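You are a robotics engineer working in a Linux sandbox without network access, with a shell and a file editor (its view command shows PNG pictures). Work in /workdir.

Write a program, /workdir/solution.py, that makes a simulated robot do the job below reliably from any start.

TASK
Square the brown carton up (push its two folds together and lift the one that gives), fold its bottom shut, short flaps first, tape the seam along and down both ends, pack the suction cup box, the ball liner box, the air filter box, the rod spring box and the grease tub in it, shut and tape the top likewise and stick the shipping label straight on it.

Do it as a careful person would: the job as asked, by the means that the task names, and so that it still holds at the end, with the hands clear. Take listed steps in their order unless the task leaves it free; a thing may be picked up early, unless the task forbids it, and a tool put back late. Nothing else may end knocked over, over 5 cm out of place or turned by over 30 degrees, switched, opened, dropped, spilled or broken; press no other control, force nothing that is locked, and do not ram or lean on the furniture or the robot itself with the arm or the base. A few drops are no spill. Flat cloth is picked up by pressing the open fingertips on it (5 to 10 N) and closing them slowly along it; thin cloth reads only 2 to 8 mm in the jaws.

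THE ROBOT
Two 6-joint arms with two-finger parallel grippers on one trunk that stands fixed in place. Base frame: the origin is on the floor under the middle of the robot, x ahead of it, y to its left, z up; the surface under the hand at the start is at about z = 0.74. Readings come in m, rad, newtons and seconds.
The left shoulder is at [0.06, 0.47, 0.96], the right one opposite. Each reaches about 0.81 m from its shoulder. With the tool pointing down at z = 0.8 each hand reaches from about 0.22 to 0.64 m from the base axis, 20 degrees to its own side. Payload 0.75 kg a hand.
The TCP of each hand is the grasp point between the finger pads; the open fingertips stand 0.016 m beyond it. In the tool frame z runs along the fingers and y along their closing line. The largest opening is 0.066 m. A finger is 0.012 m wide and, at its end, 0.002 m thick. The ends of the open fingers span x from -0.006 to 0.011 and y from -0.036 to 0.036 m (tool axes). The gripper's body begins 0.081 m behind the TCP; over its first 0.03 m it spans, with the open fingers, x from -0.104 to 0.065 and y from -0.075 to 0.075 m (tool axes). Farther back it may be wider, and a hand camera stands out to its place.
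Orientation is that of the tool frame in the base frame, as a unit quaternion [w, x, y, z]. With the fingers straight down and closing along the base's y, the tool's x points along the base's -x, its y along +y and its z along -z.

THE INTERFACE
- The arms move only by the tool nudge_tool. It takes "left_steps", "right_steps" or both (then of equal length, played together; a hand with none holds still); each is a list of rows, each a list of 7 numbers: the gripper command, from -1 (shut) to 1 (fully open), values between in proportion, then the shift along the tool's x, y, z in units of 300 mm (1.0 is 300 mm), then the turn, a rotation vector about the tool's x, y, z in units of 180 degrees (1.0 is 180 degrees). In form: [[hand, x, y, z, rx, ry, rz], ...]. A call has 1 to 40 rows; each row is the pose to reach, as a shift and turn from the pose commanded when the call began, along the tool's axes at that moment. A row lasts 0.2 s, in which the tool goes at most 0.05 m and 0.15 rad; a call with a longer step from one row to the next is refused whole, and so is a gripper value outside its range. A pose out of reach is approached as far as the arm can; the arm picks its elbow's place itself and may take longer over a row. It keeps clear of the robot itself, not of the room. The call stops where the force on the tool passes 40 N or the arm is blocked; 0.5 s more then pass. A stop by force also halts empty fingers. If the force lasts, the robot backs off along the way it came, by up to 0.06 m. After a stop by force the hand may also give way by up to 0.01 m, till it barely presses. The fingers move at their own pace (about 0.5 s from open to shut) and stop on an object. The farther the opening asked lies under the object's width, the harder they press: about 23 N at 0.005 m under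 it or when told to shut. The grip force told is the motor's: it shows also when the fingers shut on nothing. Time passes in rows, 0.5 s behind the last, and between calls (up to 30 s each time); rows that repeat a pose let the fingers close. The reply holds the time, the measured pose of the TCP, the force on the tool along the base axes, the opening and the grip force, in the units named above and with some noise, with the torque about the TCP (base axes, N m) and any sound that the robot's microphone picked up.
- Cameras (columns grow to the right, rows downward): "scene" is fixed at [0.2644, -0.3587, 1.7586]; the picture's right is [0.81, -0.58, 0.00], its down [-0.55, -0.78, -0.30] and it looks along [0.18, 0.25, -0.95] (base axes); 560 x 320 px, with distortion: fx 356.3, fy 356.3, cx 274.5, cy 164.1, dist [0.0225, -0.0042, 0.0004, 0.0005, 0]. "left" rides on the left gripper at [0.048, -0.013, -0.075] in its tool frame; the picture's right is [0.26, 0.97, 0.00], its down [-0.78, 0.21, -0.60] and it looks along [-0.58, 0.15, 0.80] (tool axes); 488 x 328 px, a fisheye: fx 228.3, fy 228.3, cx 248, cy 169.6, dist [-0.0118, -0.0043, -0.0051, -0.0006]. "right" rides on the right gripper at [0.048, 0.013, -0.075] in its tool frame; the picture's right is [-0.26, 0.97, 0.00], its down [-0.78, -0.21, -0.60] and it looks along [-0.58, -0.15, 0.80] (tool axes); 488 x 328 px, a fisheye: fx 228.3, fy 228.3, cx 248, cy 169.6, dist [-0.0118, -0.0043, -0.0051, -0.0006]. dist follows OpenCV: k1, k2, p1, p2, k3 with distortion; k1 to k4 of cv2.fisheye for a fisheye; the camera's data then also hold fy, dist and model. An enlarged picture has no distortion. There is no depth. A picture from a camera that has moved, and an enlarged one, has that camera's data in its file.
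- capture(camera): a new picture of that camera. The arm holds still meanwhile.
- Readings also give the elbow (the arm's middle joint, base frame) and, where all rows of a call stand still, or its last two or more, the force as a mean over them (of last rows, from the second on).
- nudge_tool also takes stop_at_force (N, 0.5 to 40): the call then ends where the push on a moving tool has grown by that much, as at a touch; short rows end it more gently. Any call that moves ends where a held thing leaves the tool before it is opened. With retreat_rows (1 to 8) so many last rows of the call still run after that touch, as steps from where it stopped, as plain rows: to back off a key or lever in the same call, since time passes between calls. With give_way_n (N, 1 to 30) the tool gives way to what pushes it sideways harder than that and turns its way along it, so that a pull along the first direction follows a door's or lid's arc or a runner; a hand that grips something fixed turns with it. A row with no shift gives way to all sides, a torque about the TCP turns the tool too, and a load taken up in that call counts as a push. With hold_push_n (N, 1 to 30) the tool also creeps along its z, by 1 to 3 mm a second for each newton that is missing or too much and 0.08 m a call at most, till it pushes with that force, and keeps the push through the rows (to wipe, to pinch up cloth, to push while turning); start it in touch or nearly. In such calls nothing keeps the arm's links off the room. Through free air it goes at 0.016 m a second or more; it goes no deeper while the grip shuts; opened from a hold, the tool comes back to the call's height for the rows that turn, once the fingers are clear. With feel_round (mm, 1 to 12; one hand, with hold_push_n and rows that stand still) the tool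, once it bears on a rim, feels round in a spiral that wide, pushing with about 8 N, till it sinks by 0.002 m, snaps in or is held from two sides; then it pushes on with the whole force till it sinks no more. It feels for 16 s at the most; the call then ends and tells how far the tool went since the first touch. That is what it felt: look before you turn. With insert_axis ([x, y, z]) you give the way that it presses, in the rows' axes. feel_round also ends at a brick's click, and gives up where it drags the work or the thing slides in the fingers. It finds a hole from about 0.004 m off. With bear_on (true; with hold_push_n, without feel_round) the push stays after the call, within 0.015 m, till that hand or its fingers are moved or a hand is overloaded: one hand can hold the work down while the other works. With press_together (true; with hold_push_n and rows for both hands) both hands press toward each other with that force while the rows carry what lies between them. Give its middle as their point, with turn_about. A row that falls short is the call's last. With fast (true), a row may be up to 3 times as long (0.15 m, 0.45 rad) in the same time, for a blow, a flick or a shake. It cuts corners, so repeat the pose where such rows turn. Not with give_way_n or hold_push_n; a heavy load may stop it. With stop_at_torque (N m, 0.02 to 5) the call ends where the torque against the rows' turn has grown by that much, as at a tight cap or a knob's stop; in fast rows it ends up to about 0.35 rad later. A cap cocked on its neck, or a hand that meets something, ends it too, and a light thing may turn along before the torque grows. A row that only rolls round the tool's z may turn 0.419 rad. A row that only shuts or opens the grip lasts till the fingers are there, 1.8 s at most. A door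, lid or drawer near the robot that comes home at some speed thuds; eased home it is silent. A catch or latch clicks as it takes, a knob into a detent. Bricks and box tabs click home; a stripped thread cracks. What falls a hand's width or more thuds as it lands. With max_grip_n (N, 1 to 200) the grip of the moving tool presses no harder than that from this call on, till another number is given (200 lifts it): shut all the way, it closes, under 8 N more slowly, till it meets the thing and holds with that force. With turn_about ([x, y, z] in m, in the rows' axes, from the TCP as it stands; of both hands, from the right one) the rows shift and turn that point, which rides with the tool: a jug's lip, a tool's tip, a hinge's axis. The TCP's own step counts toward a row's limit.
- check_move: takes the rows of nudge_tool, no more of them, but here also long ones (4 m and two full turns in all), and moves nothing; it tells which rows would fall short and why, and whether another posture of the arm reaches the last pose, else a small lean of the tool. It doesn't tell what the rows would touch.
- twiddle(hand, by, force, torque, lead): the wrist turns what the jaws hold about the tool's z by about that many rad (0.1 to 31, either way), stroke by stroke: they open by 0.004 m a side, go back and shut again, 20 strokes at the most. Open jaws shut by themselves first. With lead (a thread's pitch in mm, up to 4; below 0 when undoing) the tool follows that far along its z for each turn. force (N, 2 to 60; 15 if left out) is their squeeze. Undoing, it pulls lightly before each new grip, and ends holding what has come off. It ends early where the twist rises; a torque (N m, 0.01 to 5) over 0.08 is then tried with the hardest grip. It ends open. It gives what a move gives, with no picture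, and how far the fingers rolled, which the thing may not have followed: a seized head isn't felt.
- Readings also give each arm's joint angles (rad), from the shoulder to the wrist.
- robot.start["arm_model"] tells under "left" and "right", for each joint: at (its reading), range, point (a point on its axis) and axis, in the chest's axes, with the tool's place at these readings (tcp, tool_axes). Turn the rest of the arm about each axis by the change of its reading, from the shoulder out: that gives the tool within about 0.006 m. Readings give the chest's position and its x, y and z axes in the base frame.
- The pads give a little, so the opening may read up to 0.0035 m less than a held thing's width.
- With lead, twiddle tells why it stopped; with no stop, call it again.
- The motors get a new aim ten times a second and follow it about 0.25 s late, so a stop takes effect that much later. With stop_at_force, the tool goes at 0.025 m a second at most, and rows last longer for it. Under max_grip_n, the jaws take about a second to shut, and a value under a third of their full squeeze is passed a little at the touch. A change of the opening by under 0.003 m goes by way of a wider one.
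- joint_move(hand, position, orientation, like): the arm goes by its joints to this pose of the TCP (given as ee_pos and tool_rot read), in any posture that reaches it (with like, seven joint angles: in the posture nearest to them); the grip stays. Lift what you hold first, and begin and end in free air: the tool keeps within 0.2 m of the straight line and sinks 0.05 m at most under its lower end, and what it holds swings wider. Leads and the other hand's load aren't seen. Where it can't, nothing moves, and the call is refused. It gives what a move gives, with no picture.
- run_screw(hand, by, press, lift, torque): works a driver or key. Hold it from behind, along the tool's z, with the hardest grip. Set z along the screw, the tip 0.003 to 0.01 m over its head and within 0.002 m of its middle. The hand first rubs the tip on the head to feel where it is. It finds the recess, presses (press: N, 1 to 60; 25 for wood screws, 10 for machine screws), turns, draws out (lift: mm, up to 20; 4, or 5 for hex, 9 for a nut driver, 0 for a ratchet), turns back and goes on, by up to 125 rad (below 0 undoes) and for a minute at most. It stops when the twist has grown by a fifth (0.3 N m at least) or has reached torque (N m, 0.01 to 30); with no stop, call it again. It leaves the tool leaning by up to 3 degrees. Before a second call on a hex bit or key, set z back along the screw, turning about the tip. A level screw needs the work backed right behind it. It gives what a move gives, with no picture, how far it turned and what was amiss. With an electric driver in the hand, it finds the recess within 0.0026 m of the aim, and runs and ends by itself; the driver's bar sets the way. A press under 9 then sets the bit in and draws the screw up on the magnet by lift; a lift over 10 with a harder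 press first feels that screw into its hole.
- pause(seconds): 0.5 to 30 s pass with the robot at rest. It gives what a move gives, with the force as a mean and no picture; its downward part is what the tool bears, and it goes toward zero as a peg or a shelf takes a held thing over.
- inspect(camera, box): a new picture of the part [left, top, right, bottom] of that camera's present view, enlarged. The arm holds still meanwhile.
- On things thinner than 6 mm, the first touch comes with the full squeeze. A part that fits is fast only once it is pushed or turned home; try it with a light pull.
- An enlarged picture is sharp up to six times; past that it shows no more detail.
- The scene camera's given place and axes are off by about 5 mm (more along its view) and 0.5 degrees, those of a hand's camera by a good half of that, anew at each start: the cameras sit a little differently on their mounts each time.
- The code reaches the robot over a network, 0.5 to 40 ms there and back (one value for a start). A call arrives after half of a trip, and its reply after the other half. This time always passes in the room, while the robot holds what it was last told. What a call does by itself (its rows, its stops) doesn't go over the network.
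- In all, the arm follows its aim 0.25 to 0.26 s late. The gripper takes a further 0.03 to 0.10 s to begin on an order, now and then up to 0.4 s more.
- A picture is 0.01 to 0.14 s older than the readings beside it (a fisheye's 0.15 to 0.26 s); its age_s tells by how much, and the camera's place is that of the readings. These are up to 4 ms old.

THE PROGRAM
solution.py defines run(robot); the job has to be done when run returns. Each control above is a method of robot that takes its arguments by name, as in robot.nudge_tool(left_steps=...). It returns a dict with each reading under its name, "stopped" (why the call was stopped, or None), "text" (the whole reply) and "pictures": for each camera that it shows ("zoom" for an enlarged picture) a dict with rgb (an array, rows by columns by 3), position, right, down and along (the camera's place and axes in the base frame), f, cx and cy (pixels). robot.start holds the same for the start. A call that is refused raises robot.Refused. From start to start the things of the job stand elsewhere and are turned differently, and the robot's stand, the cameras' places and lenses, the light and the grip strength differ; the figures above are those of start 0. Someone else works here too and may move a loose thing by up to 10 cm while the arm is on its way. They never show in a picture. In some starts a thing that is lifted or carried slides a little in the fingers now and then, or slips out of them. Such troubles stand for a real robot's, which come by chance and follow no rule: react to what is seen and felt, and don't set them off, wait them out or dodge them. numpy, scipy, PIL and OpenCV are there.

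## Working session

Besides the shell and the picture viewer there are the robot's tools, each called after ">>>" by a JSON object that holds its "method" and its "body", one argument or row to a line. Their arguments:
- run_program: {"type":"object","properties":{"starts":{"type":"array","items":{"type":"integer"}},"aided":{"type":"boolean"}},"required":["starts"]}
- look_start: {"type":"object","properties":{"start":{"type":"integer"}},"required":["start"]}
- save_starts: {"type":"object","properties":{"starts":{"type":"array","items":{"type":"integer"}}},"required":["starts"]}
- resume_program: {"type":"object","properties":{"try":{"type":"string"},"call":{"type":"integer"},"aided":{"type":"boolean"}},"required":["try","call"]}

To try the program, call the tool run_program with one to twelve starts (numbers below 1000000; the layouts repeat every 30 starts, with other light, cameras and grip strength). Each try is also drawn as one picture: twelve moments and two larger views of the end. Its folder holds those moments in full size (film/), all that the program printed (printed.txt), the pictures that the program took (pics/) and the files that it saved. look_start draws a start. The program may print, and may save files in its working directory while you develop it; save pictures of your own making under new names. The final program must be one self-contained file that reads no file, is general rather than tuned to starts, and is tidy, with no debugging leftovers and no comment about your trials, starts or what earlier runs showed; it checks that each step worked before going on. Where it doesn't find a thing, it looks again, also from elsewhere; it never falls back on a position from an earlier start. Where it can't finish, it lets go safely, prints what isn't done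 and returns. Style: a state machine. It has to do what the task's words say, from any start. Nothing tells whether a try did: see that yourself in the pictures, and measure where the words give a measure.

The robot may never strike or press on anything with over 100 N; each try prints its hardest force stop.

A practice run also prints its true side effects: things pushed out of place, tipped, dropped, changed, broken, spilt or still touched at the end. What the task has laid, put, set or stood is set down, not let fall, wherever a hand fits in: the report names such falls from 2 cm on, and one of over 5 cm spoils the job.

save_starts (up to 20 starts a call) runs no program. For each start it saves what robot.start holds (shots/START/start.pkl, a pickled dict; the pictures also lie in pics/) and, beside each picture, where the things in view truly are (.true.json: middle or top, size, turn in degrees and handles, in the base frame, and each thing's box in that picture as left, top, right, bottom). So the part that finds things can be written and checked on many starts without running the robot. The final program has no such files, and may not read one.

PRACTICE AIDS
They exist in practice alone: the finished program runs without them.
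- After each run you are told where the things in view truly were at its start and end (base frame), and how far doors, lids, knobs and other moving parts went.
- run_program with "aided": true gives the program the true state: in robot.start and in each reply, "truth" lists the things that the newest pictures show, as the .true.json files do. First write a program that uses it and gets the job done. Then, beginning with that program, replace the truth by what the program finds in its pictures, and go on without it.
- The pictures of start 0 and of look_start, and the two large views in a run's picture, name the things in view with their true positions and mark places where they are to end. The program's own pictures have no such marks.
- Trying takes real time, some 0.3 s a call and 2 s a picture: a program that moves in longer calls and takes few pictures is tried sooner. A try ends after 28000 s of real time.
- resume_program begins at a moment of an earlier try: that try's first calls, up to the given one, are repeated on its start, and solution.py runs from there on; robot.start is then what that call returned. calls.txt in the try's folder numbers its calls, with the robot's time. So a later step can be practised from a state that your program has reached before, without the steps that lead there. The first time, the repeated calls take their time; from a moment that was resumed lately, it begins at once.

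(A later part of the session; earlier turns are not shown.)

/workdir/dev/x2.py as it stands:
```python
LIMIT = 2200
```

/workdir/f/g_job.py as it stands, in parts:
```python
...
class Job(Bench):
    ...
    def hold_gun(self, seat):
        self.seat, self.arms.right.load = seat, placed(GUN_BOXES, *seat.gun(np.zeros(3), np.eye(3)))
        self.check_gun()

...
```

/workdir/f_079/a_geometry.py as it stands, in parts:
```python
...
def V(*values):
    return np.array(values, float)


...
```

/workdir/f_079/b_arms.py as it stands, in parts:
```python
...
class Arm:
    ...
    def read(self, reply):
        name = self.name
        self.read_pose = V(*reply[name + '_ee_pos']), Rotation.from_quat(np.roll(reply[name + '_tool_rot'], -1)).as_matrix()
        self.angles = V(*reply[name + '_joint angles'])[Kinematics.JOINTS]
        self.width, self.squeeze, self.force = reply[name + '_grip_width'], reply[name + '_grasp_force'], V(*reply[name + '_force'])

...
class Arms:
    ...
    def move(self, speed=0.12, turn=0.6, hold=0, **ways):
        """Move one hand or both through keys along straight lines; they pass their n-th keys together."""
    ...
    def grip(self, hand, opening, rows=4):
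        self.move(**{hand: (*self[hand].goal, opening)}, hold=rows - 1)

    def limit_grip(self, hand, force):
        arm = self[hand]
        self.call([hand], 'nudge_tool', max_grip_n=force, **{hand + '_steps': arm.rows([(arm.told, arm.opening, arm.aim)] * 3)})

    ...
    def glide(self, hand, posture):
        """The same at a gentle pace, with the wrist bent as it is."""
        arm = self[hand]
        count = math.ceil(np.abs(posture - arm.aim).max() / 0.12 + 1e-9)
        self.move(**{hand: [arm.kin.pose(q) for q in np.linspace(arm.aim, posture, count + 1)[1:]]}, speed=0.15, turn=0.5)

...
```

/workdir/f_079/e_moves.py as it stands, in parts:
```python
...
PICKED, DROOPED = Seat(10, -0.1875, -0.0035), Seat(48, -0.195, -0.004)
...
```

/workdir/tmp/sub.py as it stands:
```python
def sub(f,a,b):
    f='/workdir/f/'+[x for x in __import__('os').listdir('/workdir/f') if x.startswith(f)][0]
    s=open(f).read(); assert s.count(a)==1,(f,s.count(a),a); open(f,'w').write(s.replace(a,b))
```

```bash
cd /workdir/tmp; head -20 ../f/a_geometry.py; cat > o2.py <<'EOF'
from sub import sub
sub('g_',"""                    self.arms.limit_grip(hand, 200)
                    if hand == 'right' and self.seat""","""                    if hand == 'right' and self.seat""")
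sub('g_',"""        self.arms.limit_grip('right', self.gun_grip)
        self.arms.move(0.08, right=lift)
        self.hold_gun(DROOPED)
        self.arms.glide('right', arm.aim - V(0, 0.2, 0, 0, 0, 0))
        self.arms.limit_grip('right', 200)
""","""        with self.arms.eased('right', self.gun_grip):
            self.arms.move(0.08, right=lift)
            self.hold_gun(DROOPED)
            self.arms.glide('right', arm.aim - V(0, 0.2, 0, 0, 0, 0))
""")
sub('g_',"""            self.arms.limit_grip('right', self.gun_grip)
            self.arms.grip('right', 0, 8)
            self.arms.limit_grip('right', 200)
""","""            with self.arms.eased('right', self.gun_grip):
                self.arms.grip('right', 0, 8)
""")
sub('b_',"""    def settle(self, *hands):""","""    @contextmanager
    def eased(self, hand, force):
        \"\"\"Hold the grip down to a force for a while.\"\"\"
        try:
            self.limit_grip(hand, force)
            yield
        finally:
            self.limit_grip(hand, 200)

    def settle(self, *hands):""")
sub('a_',"from collections import","from contextlib import contextmanager\nfrom collections import")
EOF
python3 o2.py; cd ..; python3 - <<'EOF'
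import re
s=open('f/a_geometry.py').read()
print(s[:900])
EOF
```

```text
"""Square up a flat carton, fold and tape its bottom, pack it, shut and tape its top, and label it.

Lengths are in metres and angles in degrees (joint angles in radians), all in the robot's base frame.
A pose is (position, axes). A key is a pose, then perhaps a grip opening, then perhaps a force to push with there.
"""
import itertools
import math
from collections import Counter, namedtuple

import cv2
import numpy as np
from scipy.optimize import least_squares
from scipy.spatial.transform import Rotation


class Trouble(Exception):
    """A step could not be carried out as planned."""


# ---------------------------------------------------------------- geometry
"""Square up a flat carton, fold and tape its bottom, pack it, shut and tape its top, and label it.

Lengths are in metres and angles in degrees (joint angles in radians), all in the robot's base frame.
A pose is (position, axes). A key is a pose, then perhaps a grip opening, then perhaps a force to push with there.
"""
import itertools
import math
from contextlib import contextmanager
from collections import Counter, namedtuple

import cv2
import numpy as np
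from scipy.optimize import least_squares
from scipy.spatial.transform import Rotation


class Trouble(Exception):
    """A step could not be carried out as planned."""


# ---------------------------------------------------------------- geometry

def V(*values):
    return np.array(values, float)


AHEAD, LEFT, UP = np.eye(3)
FLAT = V(1, 1, 0)
TABLE = 0.74


def norm(v):
    return math.sqrt(v @ v)


def unit(v):
    return v / norm
```

```bash
cd /workdir; python3 - <<'EOF'
s=open('f/a_geometry.py').read()
s=s.replace("from contextlib import contextmanager\nfrom collections import Counter, namedtuple\n","from collections import Counter, namedtuple\nfrom contextlib import contextmanager\n")
open('f/a_geometry.py','w').write(s)
EOF
cd tmp; python3 fake.py 5 2>&1 | tail -4; cd ..; dev/b.sh dev/x2.py; rm -rf f_079; cp -r f f_079
```

```text
--- 5 The carton is packed, taped and labelled.
   t 1230 teal:l0/0 yellow:r-30/0 way(0, 55) way(0, 55) teal:l0/0 green:l0/0 blue:l-30/0 red:l0/0 way(0, 55) way(0, 55) lab(0, -1, -1) | cpu {'show_fingers': 4, 'make_room': 17, 'tape': 4, 'pack': 11} 50
built
```

>>> {"method": "run_program", "body": {
  "starts": [37,45,52,55,87,32,33,34,69,42,44,49],
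  "aided": true
}}

```text
start 37: the program ran to its end; ended at 363 s after 256 calls; force stops 0; side effects: none; picture: runs/079_start37/film.png
truly, at the start (base frame, m): brown carton middle [0.408, -0.094, 0.742], turned -92.0 degrees; suction cup box middle [0.505, 0.197, 0.76], turned -147.0 degrees; brown carton inside top [0.363, -0.093, 0.823], turned -92.0 degrees; ball liner box middle [0.339, 0.103, 0.755], turned -165.0 degrees; air filter box middle [0.552, 0.057, 0.76], turned -50.0 degrees; rod spring box middle [0.412, 0.207, 0.754], turned -143.0 degrees; grease tub middle [0.42, 0.067, 0.759], turned 85.0 degrees; shipping label middle [0.621, 0.199, 0.815], turned -95.0 degrees; brown carton left wall middle [0.409, -0.059, 0.748], turned to 2.0 degrees (shut 90.0, open 0.0); brown carton back wall middle [0.401, -0.254, 0.751], turned to 178.0 degrees (shut 90.0, open 0.0); brown carton front bottom flap middle [0.316, -0.091, 0.742], turned to 0.0 degrees (shut 90.0, open 0.0); brown carton left bottom flap middle [0.322, -0.056, 0.748], turned to 0.0 degrees (shut 90.0, open 0.0); brown carton back bottom flap middle [0.31, -0.25, 0.751], turned to 0.0 degrees (shut 90.0, open 0.0); brown carton front top flap middle [0.499, -0.098, 0.742], turned to 0.0 degrees (shut 90.0, open 0.0); brown carton left top flap middle [0.497, -0.063, 0.748], turned to 0.0 degrees (shut 90.0, open 0.0); brown carton back top flap middle [0.492, -0.258, 0.751], turned to 0.0 degrees (shut 90.0, open 0.0)
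truly, at the end (base frame, m): brown carton middle [0.324, -0.125, 0.871], turned -79.0 degrees; suction cup box middle [0.505, 0.197, 0.76], turned -147.0 degrees; brown carton inside top [0.404, -0.11, 0.916], turned -79.0 degrees; ball liner box middle [0.339, 0.103, 0.755], turned -165.0 degrees; air filter box middle [0.546, 0.109, 0.76], turned -64.0 degrees; rod spring box middle [0.412, 0.207, 0.754], turned -143.0 degrees; grease tub middle [0.329, 0.247, 0.759], turned 85.0 degrees; shipping label middle [0.621, 0.199, 0.815], turned -95.0 degrees; folded teal t-shirt middle [0.436, 0.41, 0.791], turned -90.0 degrees; folded teal t-shirt middle [0.437, 0.405, 0.771], turned -89.0 degrees; folded teal t-shirt middle [0.435, 0.412, 0.75], turned -91.0 degrees; brown carton right bottom flap middle [0.42, -0.188, 0.926], turned to 78.7 degrees (shut 90.0, open 0.0); brown carton right wall middle [0.426, -0.228, 0.871], turned to 87.6 degrees (shut 90.0, open 0.0); red tape gun middle [0.451, -0.484, 0.769], turned 11.0 degrees; brown carton front bottom flap middle [0.324, -0.125, 0.963], turned to 0.1 degrees (shut 90.0, open 0.0); brown carton right top flap middle [0.426, -0.228, 0.784], turned to -0.0 degrees (shut 90.0, open 0.0)
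truly, parts that move: brown carton left wall turns from 90 (shut) to 0 (open) degrees: 2 at the start, 2 to 135 on the way, 87.6 at the end; brown carton back wall turns from 90 (shut) to 0 (open) degrees: 178 at the start, 45 to 178 on the way, 92.4 at the end; brown carton front bottom flap turns from 90 (shut) to 0 (open) degrees: 0 at the start, 0 to 0.3 on the way, 0.1 at the end; brown carton left bottom flap turns from 90 (shut) to 0 (open) degrees: 0 at the start, 0 to 127 on the way, 74.3 at the end; brown carton back bottom flap turns from 90 (shut) to 0 (open) degrees: 0 at the start, 0 to 0.1 on the way, 0.1 at the end; brown carton front top flap turns from 90 (shut) to 0 (open) degrees: 0 at the start, 0 to 0.2 on the way, 0.2 at the end; brown carton left top flap turns from 90 (shut) to 0 (open) degrees: 0 at the start, 0 to 0 on the way, -0 at the end; brown carton back top flap turns from 90 (shut) to 0 (open) degrees: 0 at the start, -0.1 to 0.1 on the way, -0.1 at the end

start 45: the program ran to its end; ended at 1112 s after 672 calls; force stops 0; side effects: none; picture: runs/079_start45/film.png
truly, at the start (base frame, m): brown carton middle [0.379, -0.14, 0.742], turned -103.0 degrees; suction cup box middle [0.514, 0.105, 0.76], turned -34.0 degrees; brown carton inside top [0.336, -0.131, 0.823], turned -103.0 degrees; ball liner box middle [0.289, 0.162, 0.755], turned 69.0 degrees; air filter box middle [0.311, 0.046, 0.76], turned 98.0 degrees; rod spring box middle [0.408, 0.178, 0.754], turned -12.0 degrees; grease tub middle [0.4, 0.063, 0.759], turned 117.0 degrees; shipping label middle [0.622, 0.131, 0.815], turned -75.0 degrees; folded teal t-shirt middle [0.386, 0.36, 0.791], turned -90.0 degrees; folded teal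 t-shirt middle [0.387, 0.355, 0.771], turned -89.0 degrees; folded teal t-shirt middle [0.385, 0.362, 0.75], turned -91.0 degrees; label feeder middle [0.647, 0.138, 0.777], turned -75.0 degrees; brown carton left bottom flap middle [0.302, -0.087, 0.748], turned to 0.0 degrees (shut 90.0, open 0.0); brown carton front bottom flap middle [0.29, -0.121, 0.742], turned to 0.0 degrees (shut 90.0, open 0.0); brown carton left wall middle [0.387, -0.106, 0.748], turned to 2.0 degrees (shut 90.0, open 0.0); brown carton back bottom flap middle [0.255, -0.277, 0.751], turned to 0.0 degrees (shut 90.0, open 0.0)
truly, at the end (base frame, m): brown carton middle [0.483, -0.065, 0.792], turned -34.0 degrees; shipping label middle [0.471, -0.106, 0.845], turned -124.0 degrees; folded teal t-shirt middle [0.386, 0.36, 0.791], turned -90.0 degrees; folded teal t-shirt middle [0.387, 0.355, 0.771], turned -89.0 degrees; red tape gun middle [0.467, -0.521, 0.769], turned 8.0 degrees; brown carton back top flap middle [0.419, -0.171, 0.843], turned to 89.8 degrees (shut 90.0, open 0.0); brown carton back wall middle [0.397, -0.205, 0.792], turned to 92.3 degrees (shut 90.0, open 0.0); brown carton right top flap middle [0.502, -0.179, 0.839], turned to 90.0 degrees (shut 90.0, open 0.0); brown carton right wall middle [0.537, -0.2, 0.792], turned to 87.7 degrees (shut 90.0, open 0.0); brown carton left top flap middle [0.377, -0.091, 0.839], turned to 90.0 degrees (shut 90.0, open 0.0); grey cloth tray middle [0.645, 0.37, 0.752], turned -90.0 degrees; brown carton front top flap middle [0.46, -0.099, 0.843], turned to 90.3 degrees (shut 90.0, open 0.0)
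truly, parts that move: brown carton left bottom flap turns from 90 (shut) to 0 (open) degrees: 0 at the start, -0.1 to 126.2 on the way, 89.7 at the end; brown carton front bottom flap turns from 90 (shut) to 0 (open) degrees: 0 at the start, -0.5 to 90.3 on the way, 90 at the end; brown carton left wall turns from 90 (shut) to 0 (open) degrees: 2 at the start, 2 to 135.1 on the way, 87.7 at the end; brown carton back bottom flap turns from 90 (shut) to 0 (open) degrees: 0 at the start, 0 to 90.3 on the way, 90 at the end; brown carton back wall turns from 90 (shut) to 0 (open) degrees: 178 at the start, 45 to 178 on the way, 92.3 at the end; brown carton back top flap turns from 90 (shut) to 0 (open) degrees: 0 at the start, -131.4 to 90.3 on the way, 89.8 at the end; brown carton left top flap turns from 90 (shut) to 0 (open) degrees: 0 at the start, -0.1 to 125.8 on the way, 90 at the end; brown carton front top flap turns from 90 (shut) to 0 (open) degrees: 0 at the start, -116.3 to 90.3 on the way, 90.3 at the end

start 52: the program ran to its end; ended at 1246 s after 778 calls; force stops 0; side effects: none; picture: runs/079_start52/film.png
truly, at the start (base frame, m): brown carton middle [0.405, -0.131, 0.742], turned -74.0 degrees; suction cup box middle [0.342, 0.083, 0.76], turned -70.0 degrees; brown carton inside top [0.362, -0.143, 0.823], turned -74.0 degrees; ball liner box middle [0.347, 0.177, 0.755], turned 167.0 degrees; air filter box middle [0.451, 0.206, 0.76], turned 121.0 degrees; rod spring box middle [0.585, -0.018, 0.754], turned 87.0 degrees; grease tub middle [0.461, 0.1, 0.759], turned 34.0 degrees; shipping label middle [0.624, 0.109, 0.815], turned -81.0 degrees; brown carton left bottom flap middle [0.311, -0.121, 0.748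], turned to 0.0 degrees (shut 90.0, open 0.0); brown carton front bottom flap middle [0.317, -0.156, 0.742], turned to 0.0 degrees (shut 90.0, open 0.0); brown carton left wall middle [0.395, -0.097, 0.748], turned to 2.0 degrees (shut 90.0, open 0.0); brown carton left top flap middle [0.479, -0.073, 0.748], turned to 0.0 degrees (shut 90.0, open 0.0); brown carton back bottom flap middle [0.362, -0.31, 0.751], turned to 0.0 degrees (shut 90.0, open 0.0); brown carton front top flap middle [0.493, -0.105, 0.742], turned to 0.0 degrees (shut 90.0, open 0.0); brown carton back wall middle [0.45, -0.284, 0.751], turned to 178.0 degrees (shut 90.0, open 0.0); folded teal t-shirt middle [0.436, 0.41, 0.791], turned -90.0 degrees
truly, at the end (base frame, m): brown carton middle [0.48, -0.073, 0.792], turned -32.0 degrees; shipping label middle [0.466, -0.116, 0.845], turned -122.0 degrees; folded teal t-shirt middle [0.436, 0.41, 0.791], turned -90.0 degrees; folded teal t-shirt middle [0.437, 0.405, 0.771], turned -89.0 degrees; folded teal t-shirt middle [0.435, 0.412, 0.75], turned -91.0 degrees; red tape gun middle [0.512, -0.456, 0.769], turned 29.0 degrees; brown carton back top flap middle [0.42, -0.18, 0.843], turned to 89.7 degrees (shut 90.0, open 0.0); brown carton back wall middle [0.398, -0.214, 0.792], turned to 92.3 degrees (shut 90.0, open 0.0); brown carton right top flap middle [0.503, -0.186, 0.839], turned to 90.0 degrees (shut 90.0, open 0.0); brown carton left top flap middle [0.375, -0.102, 0.839], turned to 90.0 degrees (shut 90.0, open 0.0); brown carton right wall middle [0.538, -0.206, 0.792], turned to 87.7 degrees (shut 90.0, open 0.0)
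truly, parts that move: brown carton left bottom flap turns from 90 (shut) to 0 (open) degrees: 0 at the start, 0 to 126.7 on the way, 89.7 at the end; brown carton front bottom flap turns from 90 (shut) to 0 (open) degrees: 0 at the start, -1.4 to 90.3 on the way, 90 at the end; brown carton left wall turns from 90 (shut) to 0 (open) degrees: 2 at the start, 2 to 135 on the way, 87.7 at the end; brown carton left top flap turns from 90 (shut) to 0 (open) degrees: 0 at the start, 0 to 125.4 on the way, 90 at the end; brown carton back bottom flap turns from 90 (shut) to 0 (open) degrees: 0 at the start, 0 to 90.3 on the way, 90 at the end; brown carton front top flap turns from 90 (shut) to 0 (open) degrees: 0 at the start, -113.9 to 90.3 on the way, 90.3 at the end; brown carton back wall turns from 90 (shut) to 0 (open) degrees: 178 at the start, 45 to 178 on the way, 92.3 at the end; brown carton back top flap turns from 90 (shut) to 0 (open) degrees: 0 at the start, -132.3 to 90.3 on the way, 89.7 at the end

start 55: the program crashed; ended at 1396 s after 811 calls; force stops 0; side effects: kit carton front top is still touched; kit gun is still touched; picture: runs/079_start55/film.png
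truly, at the start (base frame, m): brown carton middle [0.46, -0.145, 0.742], turned -90.0 degrees; suction cup box middle [0.42, 0.119, 0.76], turned -165.0 degrees; brown carton inside top [0.415, -0.145, 0.823], turned -90.0 degrees; ball liner box middle [0.522, 0.117, 0.755], turned -140.0 degrees; air filter box middle [0.349, 0.008, 0.76], turned -51.0 degrees; rod spring box middle [0.31, 0.157, 0.754], turned -117.0 degrees; grease tub middle [0.556, 0.006, 0.759], turned 157.0 degrees; shipping label middle [0.64, 0.09, 0.815], turned -90.0 degrees; brown carton back bottom flap middle [0.369, -0.305, 0.751], turned to 0.0 degrees (shut 90.0, open 0.0); brown carton back wall middle [0.46, -0.305, 0.751], turned to 178.0 degrees (shut 90.0, open 0.0); brown carton front bottom flap middle [0.369, -0.145, 0.742], turned to 0.0 degrees (shut 90.0, open 0.0); brown carton left bottom flap middle [0.373, -0.11, 0.748], turned to 0.0 degrees (shut 90.0, open 0.0); brown carton left wall middle [0.46, -0.11, 0.748], turned to 2.0 degrees (shut 90.0, open 0.0); brown carton back top flap middle [0.551, -0.305, 0.751], turned to 0.0 degrees (shut 90.0, open 0.0); brown carton front top flap middle [0.551, -0.145, 0.742], turned to 0.0 degrees (shut 90.0, open 0.0); folded teal t-shirt middle [0.436, 0.36, 0.791], turned -90.0 degrees
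truly, at the end (base frame, m): brown carton middle [0.479, -0.074, 0.792], turned -33.0 degrees; shipping label middle [0.64, 0.09, 0.815], turned -90.0 degrees; brown carton front top flap middle [0.457, -0.109, 0.843], turned to 90.3 degrees (shut 90.0, open 0.0); red tape gun middle [0.228, -0.009, 1.021], turned -36.0 degrees; brown carton left top flap middle [0.373, -0.102, 0.839], turned to 90.0 degrees (shut 90.0, open 0.0); brown carton right top flap middle [0.5, -0.187, 0.839], turned to 90.0 degrees (shut 90.0, open 0.0); brown carton back top flap middle [0.416, -0.18, 0.843], turned to 89.7 degrees (shut 90.0, open 0.0); brown carton left wall middle [0.338, -0.081, 0.792], turned to 88.4 degrees (shut 90.0, open 0.0); brown carton right wall middle [0.534, -0.208, 0.792], turned to 88.4 degrees (shut 90.0, open 0.0); brown carton back wall middle [0.394, -0.214, 0.792], turned to 91.6 degrees (shut 90.0, open 0.0); label feeder middle [0.666, 0.09, 0.777], turned -90.0 degrees; carton leaflet middle [0.839, -0.245, 0.873], turned -90.0 degrees
truly, parts that move: brown carton back bottom flap turns from 90 (shut) to 0 (open) degrees: 0 at the start, 0 to 90.3 on the way, 90 at the end; brown carton back wall turns from 90 (shut) to 0 (open) degrees: 178 at the start, 45 to 178 on the way, 91.6 at the end; brown carton front bottom flap turns from 90 (shut) to 0 (open) degrees: 0 at the start, -1.4 to 90.3 on the way, 90 at the end; brown carton left bottom flap turns from 90 (shut) to 0 (open) degrees: 0 at the start, 0 to 126.3 on the way, 89.7 at the end; brown carton left wall turns from 90 (shut) to 0 (open) degrees: 2 at the start, 2 to 135 on the way, 88.4 at the end; brown carton back top flap turns from 90 (shut) to 0 (open) degrees: 0 at the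 start, -131.4 to 90.3 on the way, 89.7 at the end; brown carton front top flap turns from 90 (shut) to 0 (open) degrees: 0 at the start, -112.2 to 90.3 on the way, 90.3 at the end; brown carton left top flap turns from 90 (shut) to 0 (open) degrees: 0 at the start, 0 to 125.5 on the way, 90 at the end

start 87: the program ran to its end; ended at 1238 s after 736 calls; force stops 0; side effects: none; picture: runs/079_start87/film.png
truly, at the start (base frame, m): brown carton middle [0.463, -0.109, 0.742], turned -74.0 degrees; suction cup box middle [0.348, 0.072, 0.76], turned 2.0 degrees; brown carton inside top [0.42, -0.122, 0.823], turned -74.0 degrees; ball liner box middle [0.313, 0.178, 0.755], turned -60.0 degrees; air filter box middle [0.411, 0.16, 0.76], turned -168.0 degrees; rod spring box middle [0.438, 0.074, 0.754], turned -117.0 degrees; grease tub middle [0.49, 0.184, 0.759], turned -53.0 degrees; shipping label middle [0.598, 0.128, 0.815], turned -83.0 degrees; brown carton left bottom flap middle [0.369, -0.1, 0.748], turned to 0.0 degrees (shut 90.0, open 0.0); folded teal t-shirt middle [0.386, 0.36, 0.791], turned -90.0 degrees; brown carton front bottom flap middle [0.375, -0.135, 0.742], turned to 0.0 degrees (shut 90.0, open 0.0); folded teal t-shirt middle [0.387, 0.355, 0.771], turned -89.0 degrees; brown carton left wall middle [0.453, -0.075, 0.748], turned to 2.0 degrees (shut 90.0, open 0.0); folded teal t-shirt middle [0.385, 0.362, 0.75], turned -91.0 degrees; brown carton back bottom flap middle [0.42, -0.288, 0.751], turned to 0.0 degrees (shut 90.0, open 0.0); label feeder middle [0.624, 0.131, 0.777], turned -83.0 degrees
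truly, at the end (base frame, m): brown carton middle [0.486, -0.074, 0.792], turned -35.0 degrees; shipping label middle [0.473, -0.115, 0.845], turned -125.0 degrees; folded teal t-shirt middle [0.386, 0.36, 0.791], turned -90.0 degrees; folded teal t-shirt middle [0.387, 0.355, 0.771], turned -89.0 degrees; folded teal t-shirt middle [0.385, 0.362, 0.75], turned -91.0 degrees; red tape gun middle [0.479, -0.49, 0.769], turned 21.0 degrees; brown carton back top flap middle [0.42, -0.178, 0.843], turned to 90.0 degrees (shut 90.0, open 0.0); brown carton back wall middle [0.397, -0.212, 0.792], turned to 92.4 degrees (shut 90.0, open 0.0); brown carton right top flap middle [0.503, -0.188, 0.839], turned to 90.0 degrees (shut 90.0, open 0.0); grey cloth tray middle [0.645, 0.37, 0.752], turned -90.0 degrees; brown carton right wall middle [0.537, -0.21, 0.792], turned to 87.6 degrees (shut 90.0, open 0.0); brown carton left top flap middle [0.38, -0.098, 0.839], turned to 90.0 degrees (shut 90.0, open 0.0); brown carton front top flap middle [0.462, -0.107, 0.843], turned to 90.3 degrees (shut 90.0, open 0.0)
truly, parts that move: brown carton left bottom flap turns from 90 (shut) to 0 (open) degrees: 0 at the start, -0.1 to 126.6 on the way, 89.7 at the end; brown carton front bottom flap turns from 90 (shut) to 0 (open) degrees: 0 at the start, -1.4 to 90.3 on the way, 90 at the end; brown carton left wall turns from 90 (shut) to 0 (open) degrees: 2 at the start, 2 to 135 on the way, 87.6 at the end; brown carton back bottom flap turns from 90 (shut) to 0 (open) degrees: 0 at the start, 0 to 90.3 on the way, 90 at the end; brown carton left top flap turns from 90 (shut) to 0 (open) degrees: 0 at the start, 0 to 125.7 on the way, 90 at the end; brown carton front top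 flap turns from 90 (shut) to 0 (open) degrees: 0 at the start, -114.6 to 90.3 on the way, 90.3 at the end; brown carton back wall turns from 90 (shut) to 0 (open) degrees: 178 at the start, 45 to 178 on the way, 92.4 at the end; brown carton back top flap turns from 90 (shut) to 0 (open) degrees: 0 at the start, -134.2 to 90.3 on the way, 90 at the end

start 32: the program ran to its end; ended at 794 s after 452 calls; force stops 1, the hardest at 54 N; side effects: none; picture: runs/079_start32/film.png
truly, at the start (base frame, m): suction cup box middle [0.408, 0.062, 0.76], turned -113.0 degrees; brown carton inside top [0.43, -0.107, 0.823], turned -87.0 degrees; ball liner box middle [0.414, 0.227, 0.755], turned -175.0 degrees; air filter box middle [0.531, 0.077, 0.76], turned -78.0 degrees; rod spring box middle [0.555, 0.253, 0.754], turned 98.0 degrees; grease tub middle [0.532, 0.178, 0.759], turned 101.0 degrees; shipping label middle [0.69, 0.14, 0.815], turned -90.0 degrees; brown carton left bottom flap middle [0.386, -0.074, 0.748], turned to 0.0 degrees (shut 90.0, open 0.0); brown carton front bottom flap middle [0.384, -0.109, 0.742], turned to 0.0 degrees (shut 90.0, open 0.0); brown carton left wall middle [0.473, -0.069, 0.748], turned to 2.0 degrees (shut 90.0, open 0.0); brown carton back bottom flap middle [0.392, -0.269, 0.751], turned to 0.0 degrees (shut 90.0, open 0.0); brown carton back wall middle [0.483, -0.264, 0.751], turned to 178.0 degrees (shut 90.0, open 0.0); brown carton left top flap middle [0.56, -0.065, 0.748], turned to 0.0 degrees (shut 90.0, open 0.0); brown carton front top flap middle [0.566, -0.1, 0.742], turned to 0.0 degrees (shut 90.0, open 0.0); folded teal t-shirt middle [0.486, 0.41, 0.791], turned -90.0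 degrees; folded teal t-shirt middle [0.487, 0.405, 0.771], turned -89.0 degrees
truly, at the end (base frame, m): brown carton middle [0.403, -0.189, 0.792], turned -56.0 degrees; suction cup box middle [0.381, 0.14, 0.76], turned 180.0 degrees; brown carton inside top [0.334, -0.235, 0.749], turned -56.0 degrees; ball liner box middle [0.414, 0.227, 0.755], turned -175.0 degrees; air filter box middle [0.531, 0.077, 0.76], turned -78.0 degrees; rod spring box middle [0.555, 0.253, 0.754], turned 98.0 degrees; grease tub middle [0.532, 0.178, 0.759], turned 101.0 degrees; shipping label middle [0.69, 0.14, 0.815], turned -90.0 degrees; brown carton right top flap middle [0.403, -0.334, 0.881], turned to -0.3 degrees (shut 90.0, open 0.0); brown carton back top flap middle [0.263, -0.29, 0.885], turned to -13.7 degrees (shut 90.0, open 0.0); folded teal t-shirt middle [0.486, 0.41, 0.791], turned -90.0 degrees; brown carton right wall middle [0.401, -0.334, 0.794], turned to 87.6 degrees (shut 90.0, open 0.0); folded teal t-shirt middle [0.487, 0.405, 0.771], turned -89.0 degrees; brown carton back wall middle [0.27, -0.286, 0.795], turned to 92.4 degrees (shut 90.0, open 0.0); folded teal t-shirt middle [0.485, 0.412, 0.75], turned -91.0 degrees; brown carton front top flap middle [0.427, -0.173, 0.872], turned to -42.9 degrees (shut 90.0, open 0.0)
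truly, parts that move: brown carton left bottom flap turns from 90 (shut) to 0 (open) degrees: 0 at the start, -0.1 to 126.4 on the way, 89.7 at the end; brown carton front bottom flap turns from 90 (shut) to 0 (open) degrees: 0 at the start, -0.2 to 90.3 on the way, 89.2 at the end; brown carton left wall turns from 90 (shut) to 0 (open) degrees: 2 at the start, 2 to 135 on the way, 87.6 at the end; brown carton back bottom flap turns from 90 (shut) to 0 (open) degrees: 0 at the start, 0 to 90.3 on the way, 89.9 at the end; brown carton back wall turns from 90 (shut) to 0 (open) degrees: 178 at the start, 45 to 178 on the way, 92.4 at the end; brown carton left top flap turns from 90 (shut) to 0 (open) degrees: 0 at the start, -0.1 to 0 on the way, -0.1 at the end; brown carton front top flap turns from 90 (shut) to 0 (open) degrees: 0 at the start, -42.9 to 18 on the way, -42.9 at the end; brown carton back top flap turns from 90 (shut) to 0 (open) degrees: 0 at the start, -18 to 4.4 on the way, -13.7 at the end

start 33: the program ran to its end; ended at 1229 s after 733 calls; force stops 0; side effects: none; picture: runs/079_start33/film.png
truly, at the start (base frame, m): brown carton middle [0.375, -0.109, 0.742], turned -79.0 degrees; suction cup box middle [0.321, 0.086, 0.76], turned -106.0 degrees; brown carton inside top [0.332, -0.117, 0.823], turned -79.0 degrees; ball liner box middle [0.423, 0.175, 0.755], turned -121.0 degrees; air filter box middle [0.583, -0.013, 0.76], turned -66.0 degrees; rod spring box middle [0.436, 0.08, 0.754], turned -14.0 degrees; grease tub middle [0.582, -0.104, 0.759], turned 103.0 degrees; shipping label middle [0.659, 0.157, 0.815], turned -72.0 degrees; brown carton back wall middle [0.405, -0.266, 0.751], turned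 to 178.0 degrees (shut 90.0, open 0.0); brown carton back bottom flap middle [0.315, -0.283, 0.751], turned to 0.0 degrees (shut 90.0, open 0.0); brown carton left wall middle [0.369, -0.074, 0.748], turned to 2.0 degrees (shut 90.0, open 0.0); brown carton front bottom flap middle [0.286, -0.125, 0.742], turned to 0.0 degrees (shut 90.0, open 0.0); brown carton back top flap middle [0.494, -0.249, 0.751], turned to 0.0 degrees (shut 90.0, open 0.0); brown carton left bottom flap middle [0.283, -0.09, 0.748], turned to 0.0 degrees (shut 90.0, open 0.0); brown carton front top flap middle [0.465, -0.092, 0.742], turned to 0.0 degrees (shut 90.0, open 0.0); brown carton left top flap middle [0.455, -0.058, 0.748], turned to 0.0 degrees (shut 90.0, open 0.0)
truly, at the end (base frame, m): brown carton middle [0.485, -0.073, 0.792], turned -33.0 degrees; shipping label middle [0.475, -0.115, 0.845], turned -123.0 degrees; folded teal t-shirt middle [0.436, 0.41, 0.791], turned -90.0 degrees; folded teal t-shirt middle [0.437, 0.405, 0.771], turned -89.0 degrees; red tape gun middle [0.515, -0.443, 0.769], turned 17.0 degrees; brown carton back top flap middle [0.423, -0.18, 0.843], turned to 89.9 degrees (shut 90.0, open 0.0); brown carton back wall middle [0.401, -0.214, 0.792], turned to 92.1 degrees (shut 90.0, open 0.0); brown carton right top flap middle [0.506, -0.186, 0.839], turned to 90.0 degrees (shut 90.0, open 0.0); brown carton left top flap middle [0.38, -0.101, 0.839], turned to 90.0 degrees (shut 90.0, open 0.0); brown carton right wall middle [0.541, -0.207, 0.792], turned to 87.9 degrees (shut 90.0, open 0.0); brown carton front top flap middle [0.463, -0.108, 0.843], turned to 90.3 degrees (shut 90.0, open 0.0)
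truly, parts that move: brown carton back wall turns from 90 (shut) to 0 (open) degrees: 178 at the start, 45 to 178 on the way, 92.1 at the end; brown carton back bottom flap turns from 90 (shut) to 0 (open) degrees: 0 at the start, 0 to 90.3 on the way, 90 at the end; brown carton left wall turns from 90 (shut) to 0 (open) degrees: 2 at the start, 2 to 135 on the way, 87.9 at the end; brown carton front bottom flap turns from 90 (shut) to 0 (open) degrees: 0 at the start, -1.4 to 90.3 on the way, 90 at the end; brown carton back top flap turns from 90 (shut) to 0 (open) degrees: 0 at the start, -130.8 to 90.3 on the way, 89.9 at the end; brown carton left bottom flap turns from 90 (shut) to 0 (open) degrees: 0 at the start, 0 to 126.7 on the way, 89.7 at the end; brown carton front top flap turns from 90 (shut) to 0 (open) degrees: 0 at the start, -114.7 to 90.3 on the way, 90.3 at the end; brown carton left top flap turns from 90 (shut) to 0 (open) degrees: 0 at the start, -0.2 to 125.6 on the way, 90 at the end

start 34: the program ran to its end; ended at 787 s after 502 calls; force stops 0; side effects: none; picture: runs/079_start34/film.png
truly, at the start (base frame, m): brown carton middle [0.336, -0.176, 0.742], turned -73.0 degrees; suction cup box middle [0.325, 0.041, 0.76], turned 144.0 degrees; brown carton inside top [0.293, -0.189, 0.823], turned -73.0 degrees; ball liner box middle [0.482, 0.117, 0.755], turned 24.0 degrees; air filter box middle [0.399, 0.142, 0.76], turned -30.0 degrees; rod spring box middle [0.435, 0.017, 0.754], turned 35.0 degrees; grease tub middle [0.625, -0.077, 0.759], turned 128.0 degrees; shipping label middle [0.61, 0.141, 0.815], turned -98.0 degrees; brown carton back wall middle [0.382, -0.329, 0.751], turned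 to 178.0 degrees (shut 90.0, open 0.0); brown carton back bottom flap middle [0.295, -0.356, 0.751], turned to 0.0 degrees (shut 90.0, open 0.0); brown carton back top flap middle [0.47, -0.303, 0.751], turned to 0.0 degrees (shut 90.0, open 0.0); brown carton left wall middle [0.326, -0.143, 0.748], turned to 2.0 degrees (shut 90.0, open 0.0); brown carton front bottom flap middle [0.249, -0.203, 0.742], turned to 0.0 degrees (shut 90.0, open 0.0); brown carton front top flap middle [0.424, -0.15, 0.742], turned to 0.0 degrees (shut 90.0, open 0.0); brown carton left bottom flap middle [0.242, -0.168, 0.748], turned to 0.0 degrees (shut 90.0, open 0.0); brown carton left top flap middle [0.41, -0.118, 0.748], turned to 0.0 degrees (shut 90.0, open 0.0)
truly, at the end (base frame, m): brown carton middle [0.475, -0.102, 0.792], turned -53.0 degrees; suction cup box middle [0.453, -0.214, 0.767], turned -52.0 degrees; brown carton inside top [0.41, -0.152, 0.748], turned -53.0 degrees; ball liner box middle [0.401, -0.091, 0.762], turned 38.0 degrees; air filter box middle [0.389, -0.184, 0.765], turned 39.0 degrees; rod spring box middle [0.525, 0.19, 0.754], turned 91.0 degrees; grease tub middle [0.651, -0.362, 0.759], turned 127.0 degrees; shipping label middle [0.61, 0.141, 0.815], turned -98.0 degrees; folded teal t-shirt middle [0.386, 0.36, 0.791], turned -90.0 degrees; folded teal t-shirt middle [0.387, 0.355, 0.771], turned -89.0 degrees; folded teal t-shirt middle [0.385, 0.362, 0.75], turned -91.0 degrees; brown carton back top flap middle [0.319, -0.23, 0.858], turned to -69.0 degrees (shut 90.0, open 0.0); brown carton right top flap middle [0.483, -0.247, 0.88], turned to 0.0 degrees (shut 90.0, open 0.0); red tape gun middle [0.433, -0.516, 0.769], turned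 19.0 degrees; brown carton back wall middle [0.349, -0.207, 0.792], turned to 92.4 degrees (shut 90.0, open 0.0); brown carton right wall middle [0.483, -0.247, 0.792], turned to 87.6 degrees (shut 90.0, open 0.0)
truly, parts that move: brown carton back wall turns from 90 (shut) to 0 (open) degrees: 178 at the start, 45 to 178 on the way, 92.4 at the end; brown carton back bottom flap turns from 90 (shut) to 0 (open) degrees: 0 at the start, 0 to 90.3 on the way, 90 at the end; brown carton back top flap turns from 90 (shut) to 0 (open) degrees: 0 at the start, -133.2 to 4.6 on the way, -69 at the end; brown carton left wall turns from 90 (shut) to 0 (open) degrees: 2 at the start, 2 to 135 on the way, 87.6 at the end; brown carton front bottom flap turns from 90 (shut) to 0 (open) degrees: 0 at the start, -1.4 to 90.3 on the way, 90 at the end; brown carton front top flap turns from 90 (shut) to 0 (open) degrees: 0 at the start, -113.7 to 4.3 on the way, -58.3 at the end; brown carton left bottom flap turns from 90 (shut) to 0 (open) degrees: 0 at the start, 0 to 126.5 on the way, 89.7 at the end; brown carton left top flap turns from 90 (shut) to 0 (open) degrees: 0 at the start, 0 to 0 on the way, -0 at the end

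start 69: the program ran to its end; ended at 1128 s after 693 calls; force stops 0; side effects: none; picture: runs/079_start69/film.png
truly, at the start (base frame, m): suction cup box middle [0.324, 0.103, 0.76], turned -176.0 degrees; brown carton inside top [0.365, -0.095, 0.823], turned -90.0 degrees; ball liner box middle [0.295, 0.19, 0.755], turned -90.0 degrees; air filter box middle [0.44, 0.096, 0.76], turned 127.0 degrees; rod spring box middle [0.471, 0.218, 0.754], turned 67.0 degrees; grease tub middle [0.386, 0.185, 0.759], turned -86.0 degrees; shipping label middle [0.59, 0.14, 0.815], turned -90.0 degrees; brown carton left bottom flap middle [0.323, -0.06, 0.748], turned to 0.0 degrees (shut 90.0, open 0.0); brown carton front bottom flap middle [0.319, -0.095, 0.742], turned to 0.0 degrees (shut 90.0, open 0.0); brown carton left wall middle [0.41, -0.06, 0.748], turned to 2.0 degrees (shut 90.0, open 0.0); brown carton back bottom flap middle [0.319, -0.255, 0.751], turned to 0.0 degrees (shut 90.0, open 0.0); brown carton left top flap middle [0.497, -0.06, 0.748], turned to 0.0 degrees (shut 90.0, open 0.0); brown carton back wall middle [0.41, -0.255, 0.751], turned to 178.0 degrees (shut 90.0, open 0.0); brown carton front top flap middle [0.501, -0.095, 0.742], turned to 0.0 degrees (shut 90.0, open 0.0); brown carton back top flap middle [0.501, -0.255, 0.751], turned to 0.0 degrees (shut 90.0, open 0.0); label feeder middle [0.616, 0.14, 0.777], turned -90.0 degrees
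truly, at the end (base frame, m): brown carton middle [0.489, -0.069, 0.792], turned -34.0 degrees; shipping label middle [0.475, -0.109, 0.845], turned -124.0 degrees; folded teal t-shirt middle [0.386, 0.41, 0.791], turned -90.0 degrees; folded teal t-shirt middle [0.387, 0.405, 0.771], turned -89.0 degrees; folded teal t-shirt middle [0.385, 0.412, 0.75], turned -91.0 degrees; red tape gun middle [0.458, -0.489, 0.769], turned 6.0 degrees; brown carton back top flap middle [0.424, -0.173, 0.843], turned to 89.8 degrees (shut 90.0, open 0.0); brown carton back wall middle [0.401, -0.207, 0.792], turned to 91.6 degrees (shut 90.0, open 0.0); brown carton right top flap middle [0.508, -0.181, 0.839], turned to 90.0 degrees (shut 90.0, open 0.0); brown carton right wall middle [0.542, -0.203, 0.792], turned to 88.4 degrees (shut 90.0, open 0.0); grey cloth tray middle [0.645, 0.42, 0.752], turned -90.0 degrees; brown carton left top flap middle [0.382, -0.095, 0.839], turned to 90.0 degrees (shut 90.0, open 0.0); brown carton front top flap middle [0.466, -0.102, 0.843], turned to 90.3 degrees (shut 90.0, open 0.0)
truly, parts that move: brown carton left bottom flap turns from 90 (shut) to 0 (open) degrees: 0 at the start, 0 to 126.4 on the way, 89.7 at the end; brown carton front bottom flap turns from 90 (shut) to 0 (open) degrees: 0 at the start, -1.4 to 90.3 on the way, 90 at the end; brown carton left wall turns from 90 (shut) to 0 (open) degrees: 2 at the start, 2 to 135 on the way, 88.4 at the end; brown carton back bottom flap turns from 90 (shut) to 0 (open) degrees: 0 at the start, 0 to 90.3 on the way, 90 at the end; brown carton left top flap turns from 90 (shut) to 0 (open) degrees: 0 at the start, 0 to 126 on the way, 90 at the end; brown carton back wall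 turns from 90 (shut) to 0 (open) degrees: 178 at the start, 45 to 178 on the way, 91.6 at the end; brown carton front top flap turns from 90 (shut) to 0 (open) degrees: 0 at the start, -111.7 to 90.3 on the way, 90.3 at the end; brown carton back top flap turns from 90 (shut) to 0 (open) degrees: 0 at the start, -133.5 to 90.3 on the way, 89.8 at the end

start 42: the program ran to its end; ended at 1222 s after 755 calls; force stops 0; side effects: none; picture: runs/079_start42/film.png
truly, at the start (base frame, m): brown carton middle [0.395, -0.179, 0.742], turned -92.0 degrees; suction cup box middle [0.344, 0.15, 0.76], turned -64.0 degrees; brown carton inside top [0.35, -0.178, 0.823], turned -92.0 degrees; ball liner box middle [0.508, -0.009, 0.755], turned -29.0 degrees; air filter box middle [0.423, 0.031, 0.76], turned -112.0 degrees; rod spring box middle [0.306, -0.004, 0.754], turned -53.0 degrees; grease tub middle [0.483, 0.141, 0.759], turned -99.0 degrees; shipping label middle [0.626, 0.12, 0.815], turned -64.0 degrees; brown carton back wall middle [0.39, -0.339, 0.751], turned to 178.0 degrees (shut 90.0, open 0.0); brown carton left wall middle [0.396, -0.144, 0.748], turned to 2.0 degrees (shut 90.0, open 0.0); brown carton back bottom flap middle [0.298, -0.336, 0.751], turned to 0.0 degrees (shut 90.0, open 0.0); brown carton front bottom flap middle [0.303, -0.176, 0.742], turned to 0.0 degrees (shut 90.0, open 0.0); brown carton left bottom flap middle [0.308, -0.141, 0.748], turned to 0.0 degrees (shut 90.0, open 0.0); brown carton back top flap middle [0.481, -0.342, 0.751], turned to 0.0 degrees (shut 90.0, open 0.0); brown carton front top flap middle [0.486, -0.182, 0.742], turned to 0.0 degrees (shut 90.0, open 0.0); brown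 carton left top flap middle [0.483, -0.147, 0.748], turned to 0.0 degrees (shut 90.0, open 0.0)
truly, at the end (base frame, m): brown carton middle [0.487, -0.071, 0.792], turned -34.0 degrees; shipping label middle [0.476, -0.113, 0.845], turned -124.0 degrees; folded teal t-shirt middle [0.386, 0.36, 0.791], turned -90.0 degrees; folded teal t-shirt middle [0.387, 0.355, 0.771], turned -89.0 degrees; folded teal t-shirt middle [0.385, 0.362, 0.75], turned -91.0 degrees; red tape gun middle [0.514, -0.514, 0.769], turned 1.0 degrees; brown carton back top flap middle [0.423, -0.176, 0.843], turned to 89.9 degrees (shut 90.0, open 0.0); brown carton back wall middle [0.4, -0.21, 0.792], turned to 92.4 degrees (shut 90.0, open 0.0); brown carton right top flap middle [0.506, -0.185, 0.839], turned to 90.0 degrees (shut 90.0, open 0.0); grey cloth tray middle [0.645, 0.37, 0.752], turned -90.0 degrees; brown carton right wall middle [0.54, -0.206, 0.792], turned to 87.6 degrees (shut 90.0, open 0.0); brown carton left top flap middle [0.381, -0.096, 0.839], turned to 90.0 degrees (shut 90.0, open 0.0)
truly, parts that move: brown carton back wall turns from 90 (shut) to 0 (open) degrees: 178 at the start, 45 to 178 on the way, 92.4 at the end; brown carton left wall turns from 90 (shut) to 0 (open) degrees: 2 at the start, 2 to 135 on the way, 87.6 at the end; brown carton back bottom flap turns from 90 (shut) to 0 (open) degrees: 0 at the start, 0 to 90.3 on the way, 90 at the end; brown carton front bottom flap turns from 90 (shut) to 0 (open) degrees: 0 at the start, -1.5 to 90.3 on the way, 90 at the end; brown carton left bottom flap turns from 90 (shut) to 0 (open) degrees: 0 at the start, 0 to 126.3 on the way, 89.7 at the end; brown carton back top flap turns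 from 90 (shut) to 0 (open) degrees: 0 at the start, -130.9 to 90.3 on the way, 89.9 at the end; brown carton front top flap turns from 90 (shut) to 0 (open) degrees: 0 at the start, -114.6 to 90.3 on the way, 90.3 at the end; brown carton left top flap turns from 90 (shut) to 0 (open) degrees: 0 at the start, 0 to 125.7 on the way, 90 at the end

start 44: the program ran to its end; ended at 1199 s after 720 calls; force stops 0; side effects: none; picture: runs/079_start44/film.png
truly, at the start (base frame, m): brown carton middle [0.398, -0.19, 0.742], turned -69.0 degrees; suction cup box middle [0.285, 0.01, 0.76], turned -95.0 degrees; brown carton inside top [0.356, -0.206, 0.823], turned -69.0 degrees; ball liner box middle [0.383, 0.183, 0.755], turned -73.0 degrees; air filter box middle [0.46, 0.046, 0.76], turned 97.0 degrees; rod spring box middle [0.498, 0.159, 0.754], turned 0.0 degrees; grease tub middle [0.379, 0.025, 0.759], turned -18.0 degrees; shipping label middle [0.597, 0.07, 0.815], turned -88.0 degrees; folded teal t-shirt middle [0.386, 0.36, 0.791], turned -90.0 degrees; brown carton left bottom flap middle [0.304, -0.188, 0.748], turned to 0.0 degrees (shut 90.0, open 0.0); folded teal t-shirt middle [0.387, 0.355, 0.771], turned -89.0 degrees; brown carton left wall middle [0.385, -0.157, 0.748], turned to 2.0 degrees (shut 90.0, open 0.0); brown carton front bottom flap middle [0.313, -0.222, 0.742], turned to 0.0 degrees (shut 90.0, open 0.0); folded teal t-shirt middle [0.385, 0.362, 0.75], turned -91.0 degrees; label feeder middle [0.623, 0.071, 0.777], turned -88.0 degrees; brown carton left top flap middle [0.467, -0.126, 0.748], turned to 0.0 degrees (shut 90.0, open 0.0)
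truly, at the end (base frame, m): brown carton middle [0.485, -0.072, 0.792], turned -34.0 degrees; shipping label middle [0.473, -0.115, 0.845], turned -123.0 degrees; folded teal t-shirt middle [0.386, 0.36, 0.791], turned -90.0 degrees; folded teal t-shirt middle [0.387, 0.355, 0.771], turned -89.0 degrees; folded teal t-shirt middle [0.385, 0.362, 0.75], turned -91.0 degrees; red tape gun middle [0.463, -0.533, 0.769], turned 15.0 degrees; brown carton back top flap middle [0.421, -0.178, 0.843], turned to 90.0 degrees (shut 90.0, open 0.0); brown carton back wall middle [0.398, -0.211, 0.792], turned to 92.4 degrees (shut 90.0, open 0.0); brown carton right top flap middle [0.504, -0.186, 0.839], turned to 90.0 degrees (shut 90.0, open 0.0); grey cloth tray middle [0.645, 0.37, 0.752], turned -90.0 degrees; brown carton left top flap middle [0.379, -0.098, 0.839], turned to 90.0 degrees (shut 90.0, open 0.0); brown carton right wall middle [0.538, -0.208, 0.792], turned to 87.6 degrees (shut 90.0, open 0.0); brown carton front top flap middle [0.462, -0.106, 0.843], turned to 90.3 degrees (shut 90.0, open 0.0)
truly, parts that move: brown carton left bottom flap turns from 90 (shut) to 0 (open) degrees: 0 at the start, -0.1 to 126.4 on the way, 89.7 at the end; brown carton left wall turns from 90 (shut) to 0 (open) degrees: 2 at the start, 2 to 135 on the way, 87.6 at the end; brown carton front bottom flap turns from 90 (shut) to 0 (open) degrees: 0 at the start, -1.3 to 90.3 on the way, 90 at the end; brown carton left top flap turns from 90 (shut) to 0 (open) degrees: 0 at the start, -0.1 to 126.4 on the way, 90 at the end; brown carton front top flap turns from 90 (shut) to 0 (open) degrees: 0 at the start, -114.1 to 90.3 on the way, 90.3 at the end; brown carton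 back top flap turns from 90 (shut) to 0 (open) degrees: 0 at the start, -136.5 to 90.3 on the way, 90 at the end; brown carton back wall turns from 90 (shut) to 0 (open) degrees: 178 at the start, 45 to 178 on the way, 92.4 at the end; brown carton back bottom flap turns from 90 (shut) to 0 (open) degrees: 0 at the start, 0 to 90.3 on the way, 90 at the end

start 49: the program ran to its end; ended at 1391 s after 812 calls; force stops 0; side effects: none; picture: runs/079_start49/film.png
truly, at the start (base frame, m): brown carton middle [0.41, -0.095, 0.742], turned -90.0 degrees; suction cup box middle [0.318, 0.249, 0.76], turned -1.0 degrees; brown carton inside top [0.365, -0.095, 0.823], turned -90.0 degrees; ball liner box middle [0.5, 0.234, 0.755], turned -23.0 degrees; air filter box middle [0.351, 0.154, 0.76], turned 169.0 degrees; rod spring box middle [0.48, 0.072, 0.754], turned -13.0 degrees; grease tub middle [0.478, 0.145, 0.759], turned -90.0 degrees; shipping label middle [0.59, 0.14, 0.815], turned -90.0 degrees; folded teal t-shirt middle [0.386, 0.41, 0.791], turned -90.0 degrees; folded teal t-shirt middle [0.387, 0.405, 0.771], turned -89.0 degrees; folded teal t-shirt middle [0.385, 0.412, 0.75], turned -91.0 degrees; brown carton left bottom flap middle [0.323, -0.06, 0.748], turned to 0.0 degrees (shut 90.0, open 0.0); brown carton front bottom flap middle [0.319, -0.095, 0.742], turned to 0.0 degrees (shut 90.0, open 0.0); label feeder middle [0.616, 0.14, 0.777], turned -90.0 degrees; brown carton back bottom flap middle [0.319, -0.255, 0.751], turned to 0.0 degrees (shut 90.0, open 0.0); brown carton left wall middle [0.41, -0.06, 0.748], turned to 2.0 degrees (shut 90.0, open 0.0)
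truly, at the end (base frame, m): brown carton middle [0.482, -0.068, 0.792], turned -32.0 degrees; shipping label middle [0.474, -0.105, 0.845], turned -123.0 degrees; folded teal t-shirt middle [0.386, 0.41, 0.791], turned -90.0 degrees; folded teal t-shirt middle [0.387, 0.405, 0.771], turned -89.0 degrees; red tape gun middle [0.455, -0.481, 0.769], turned 11.0 degrees; brown carton back top flap middle [0.421, -0.175, 0.843], turned to 89.9 degrees (shut 90.0, open 0.0); brown carton back wall middle [0.4, -0.209, 0.792], turned to 92.2 degrees (shut 90.0, open 0.0); brown carton right top flap middle [0.505, -0.18, 0.839], turned to 89.9 degrees (shut 90.0, open 0.0); brown carton left top flap middle [0.377, -0.096, 0.839], turned to 89.9 degrees (shut 90.0, open 0.0); brown carton right wall middle [0.54, -0.201, 0.792], turned to 87.8 degrees (shut 90.0, open 0.0); grey cloth tray middle [0.645, 0.42, 0.752], turned -90.0 degrees
truly, parts that move: brown carton left bottom flap turns from 90 (shut) to 0 (open) degrees: 0 at the start, 0 to 126.2 on the way, 89.7 at the end; brown carton front bottom flap turns from 90 (shut) to 0 (open) degrees: 0 at the start, -1.4 to 90.3 on the way, 90 at the end; brown carton back bottom flap turns from 90 (shut) to 0 (open) degrees: 0 at the start, 0 to 90.3 on the way, 90 at the end; brown carton left wall turns from 90 (shut) to 0 (open) degrees: 2 at the start, 2 to 135 on the way, 87.8 at the end; brown carton back wall turns from 90 (shut) to 0 (open) degrees: 178 at the start, 45 to 178 on the way, 92.2 at the end; brown carton back top flap turns from 90 (shut) to 0 (open) degrees: 0 at the start, -133.7 to 90.3 on the way, 89.9 at the end; brown carton left top flap turns from 90 (shut) to 0 (open) degrees: 0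 at the start, 0 to 126.1 on the way, 89.9 at the end; brown carton front top flap turns from 90 (shut) to 0 (open) degrees: 0 at the start, -110.9 to 90.3 on the way, 90.2 at the end
```

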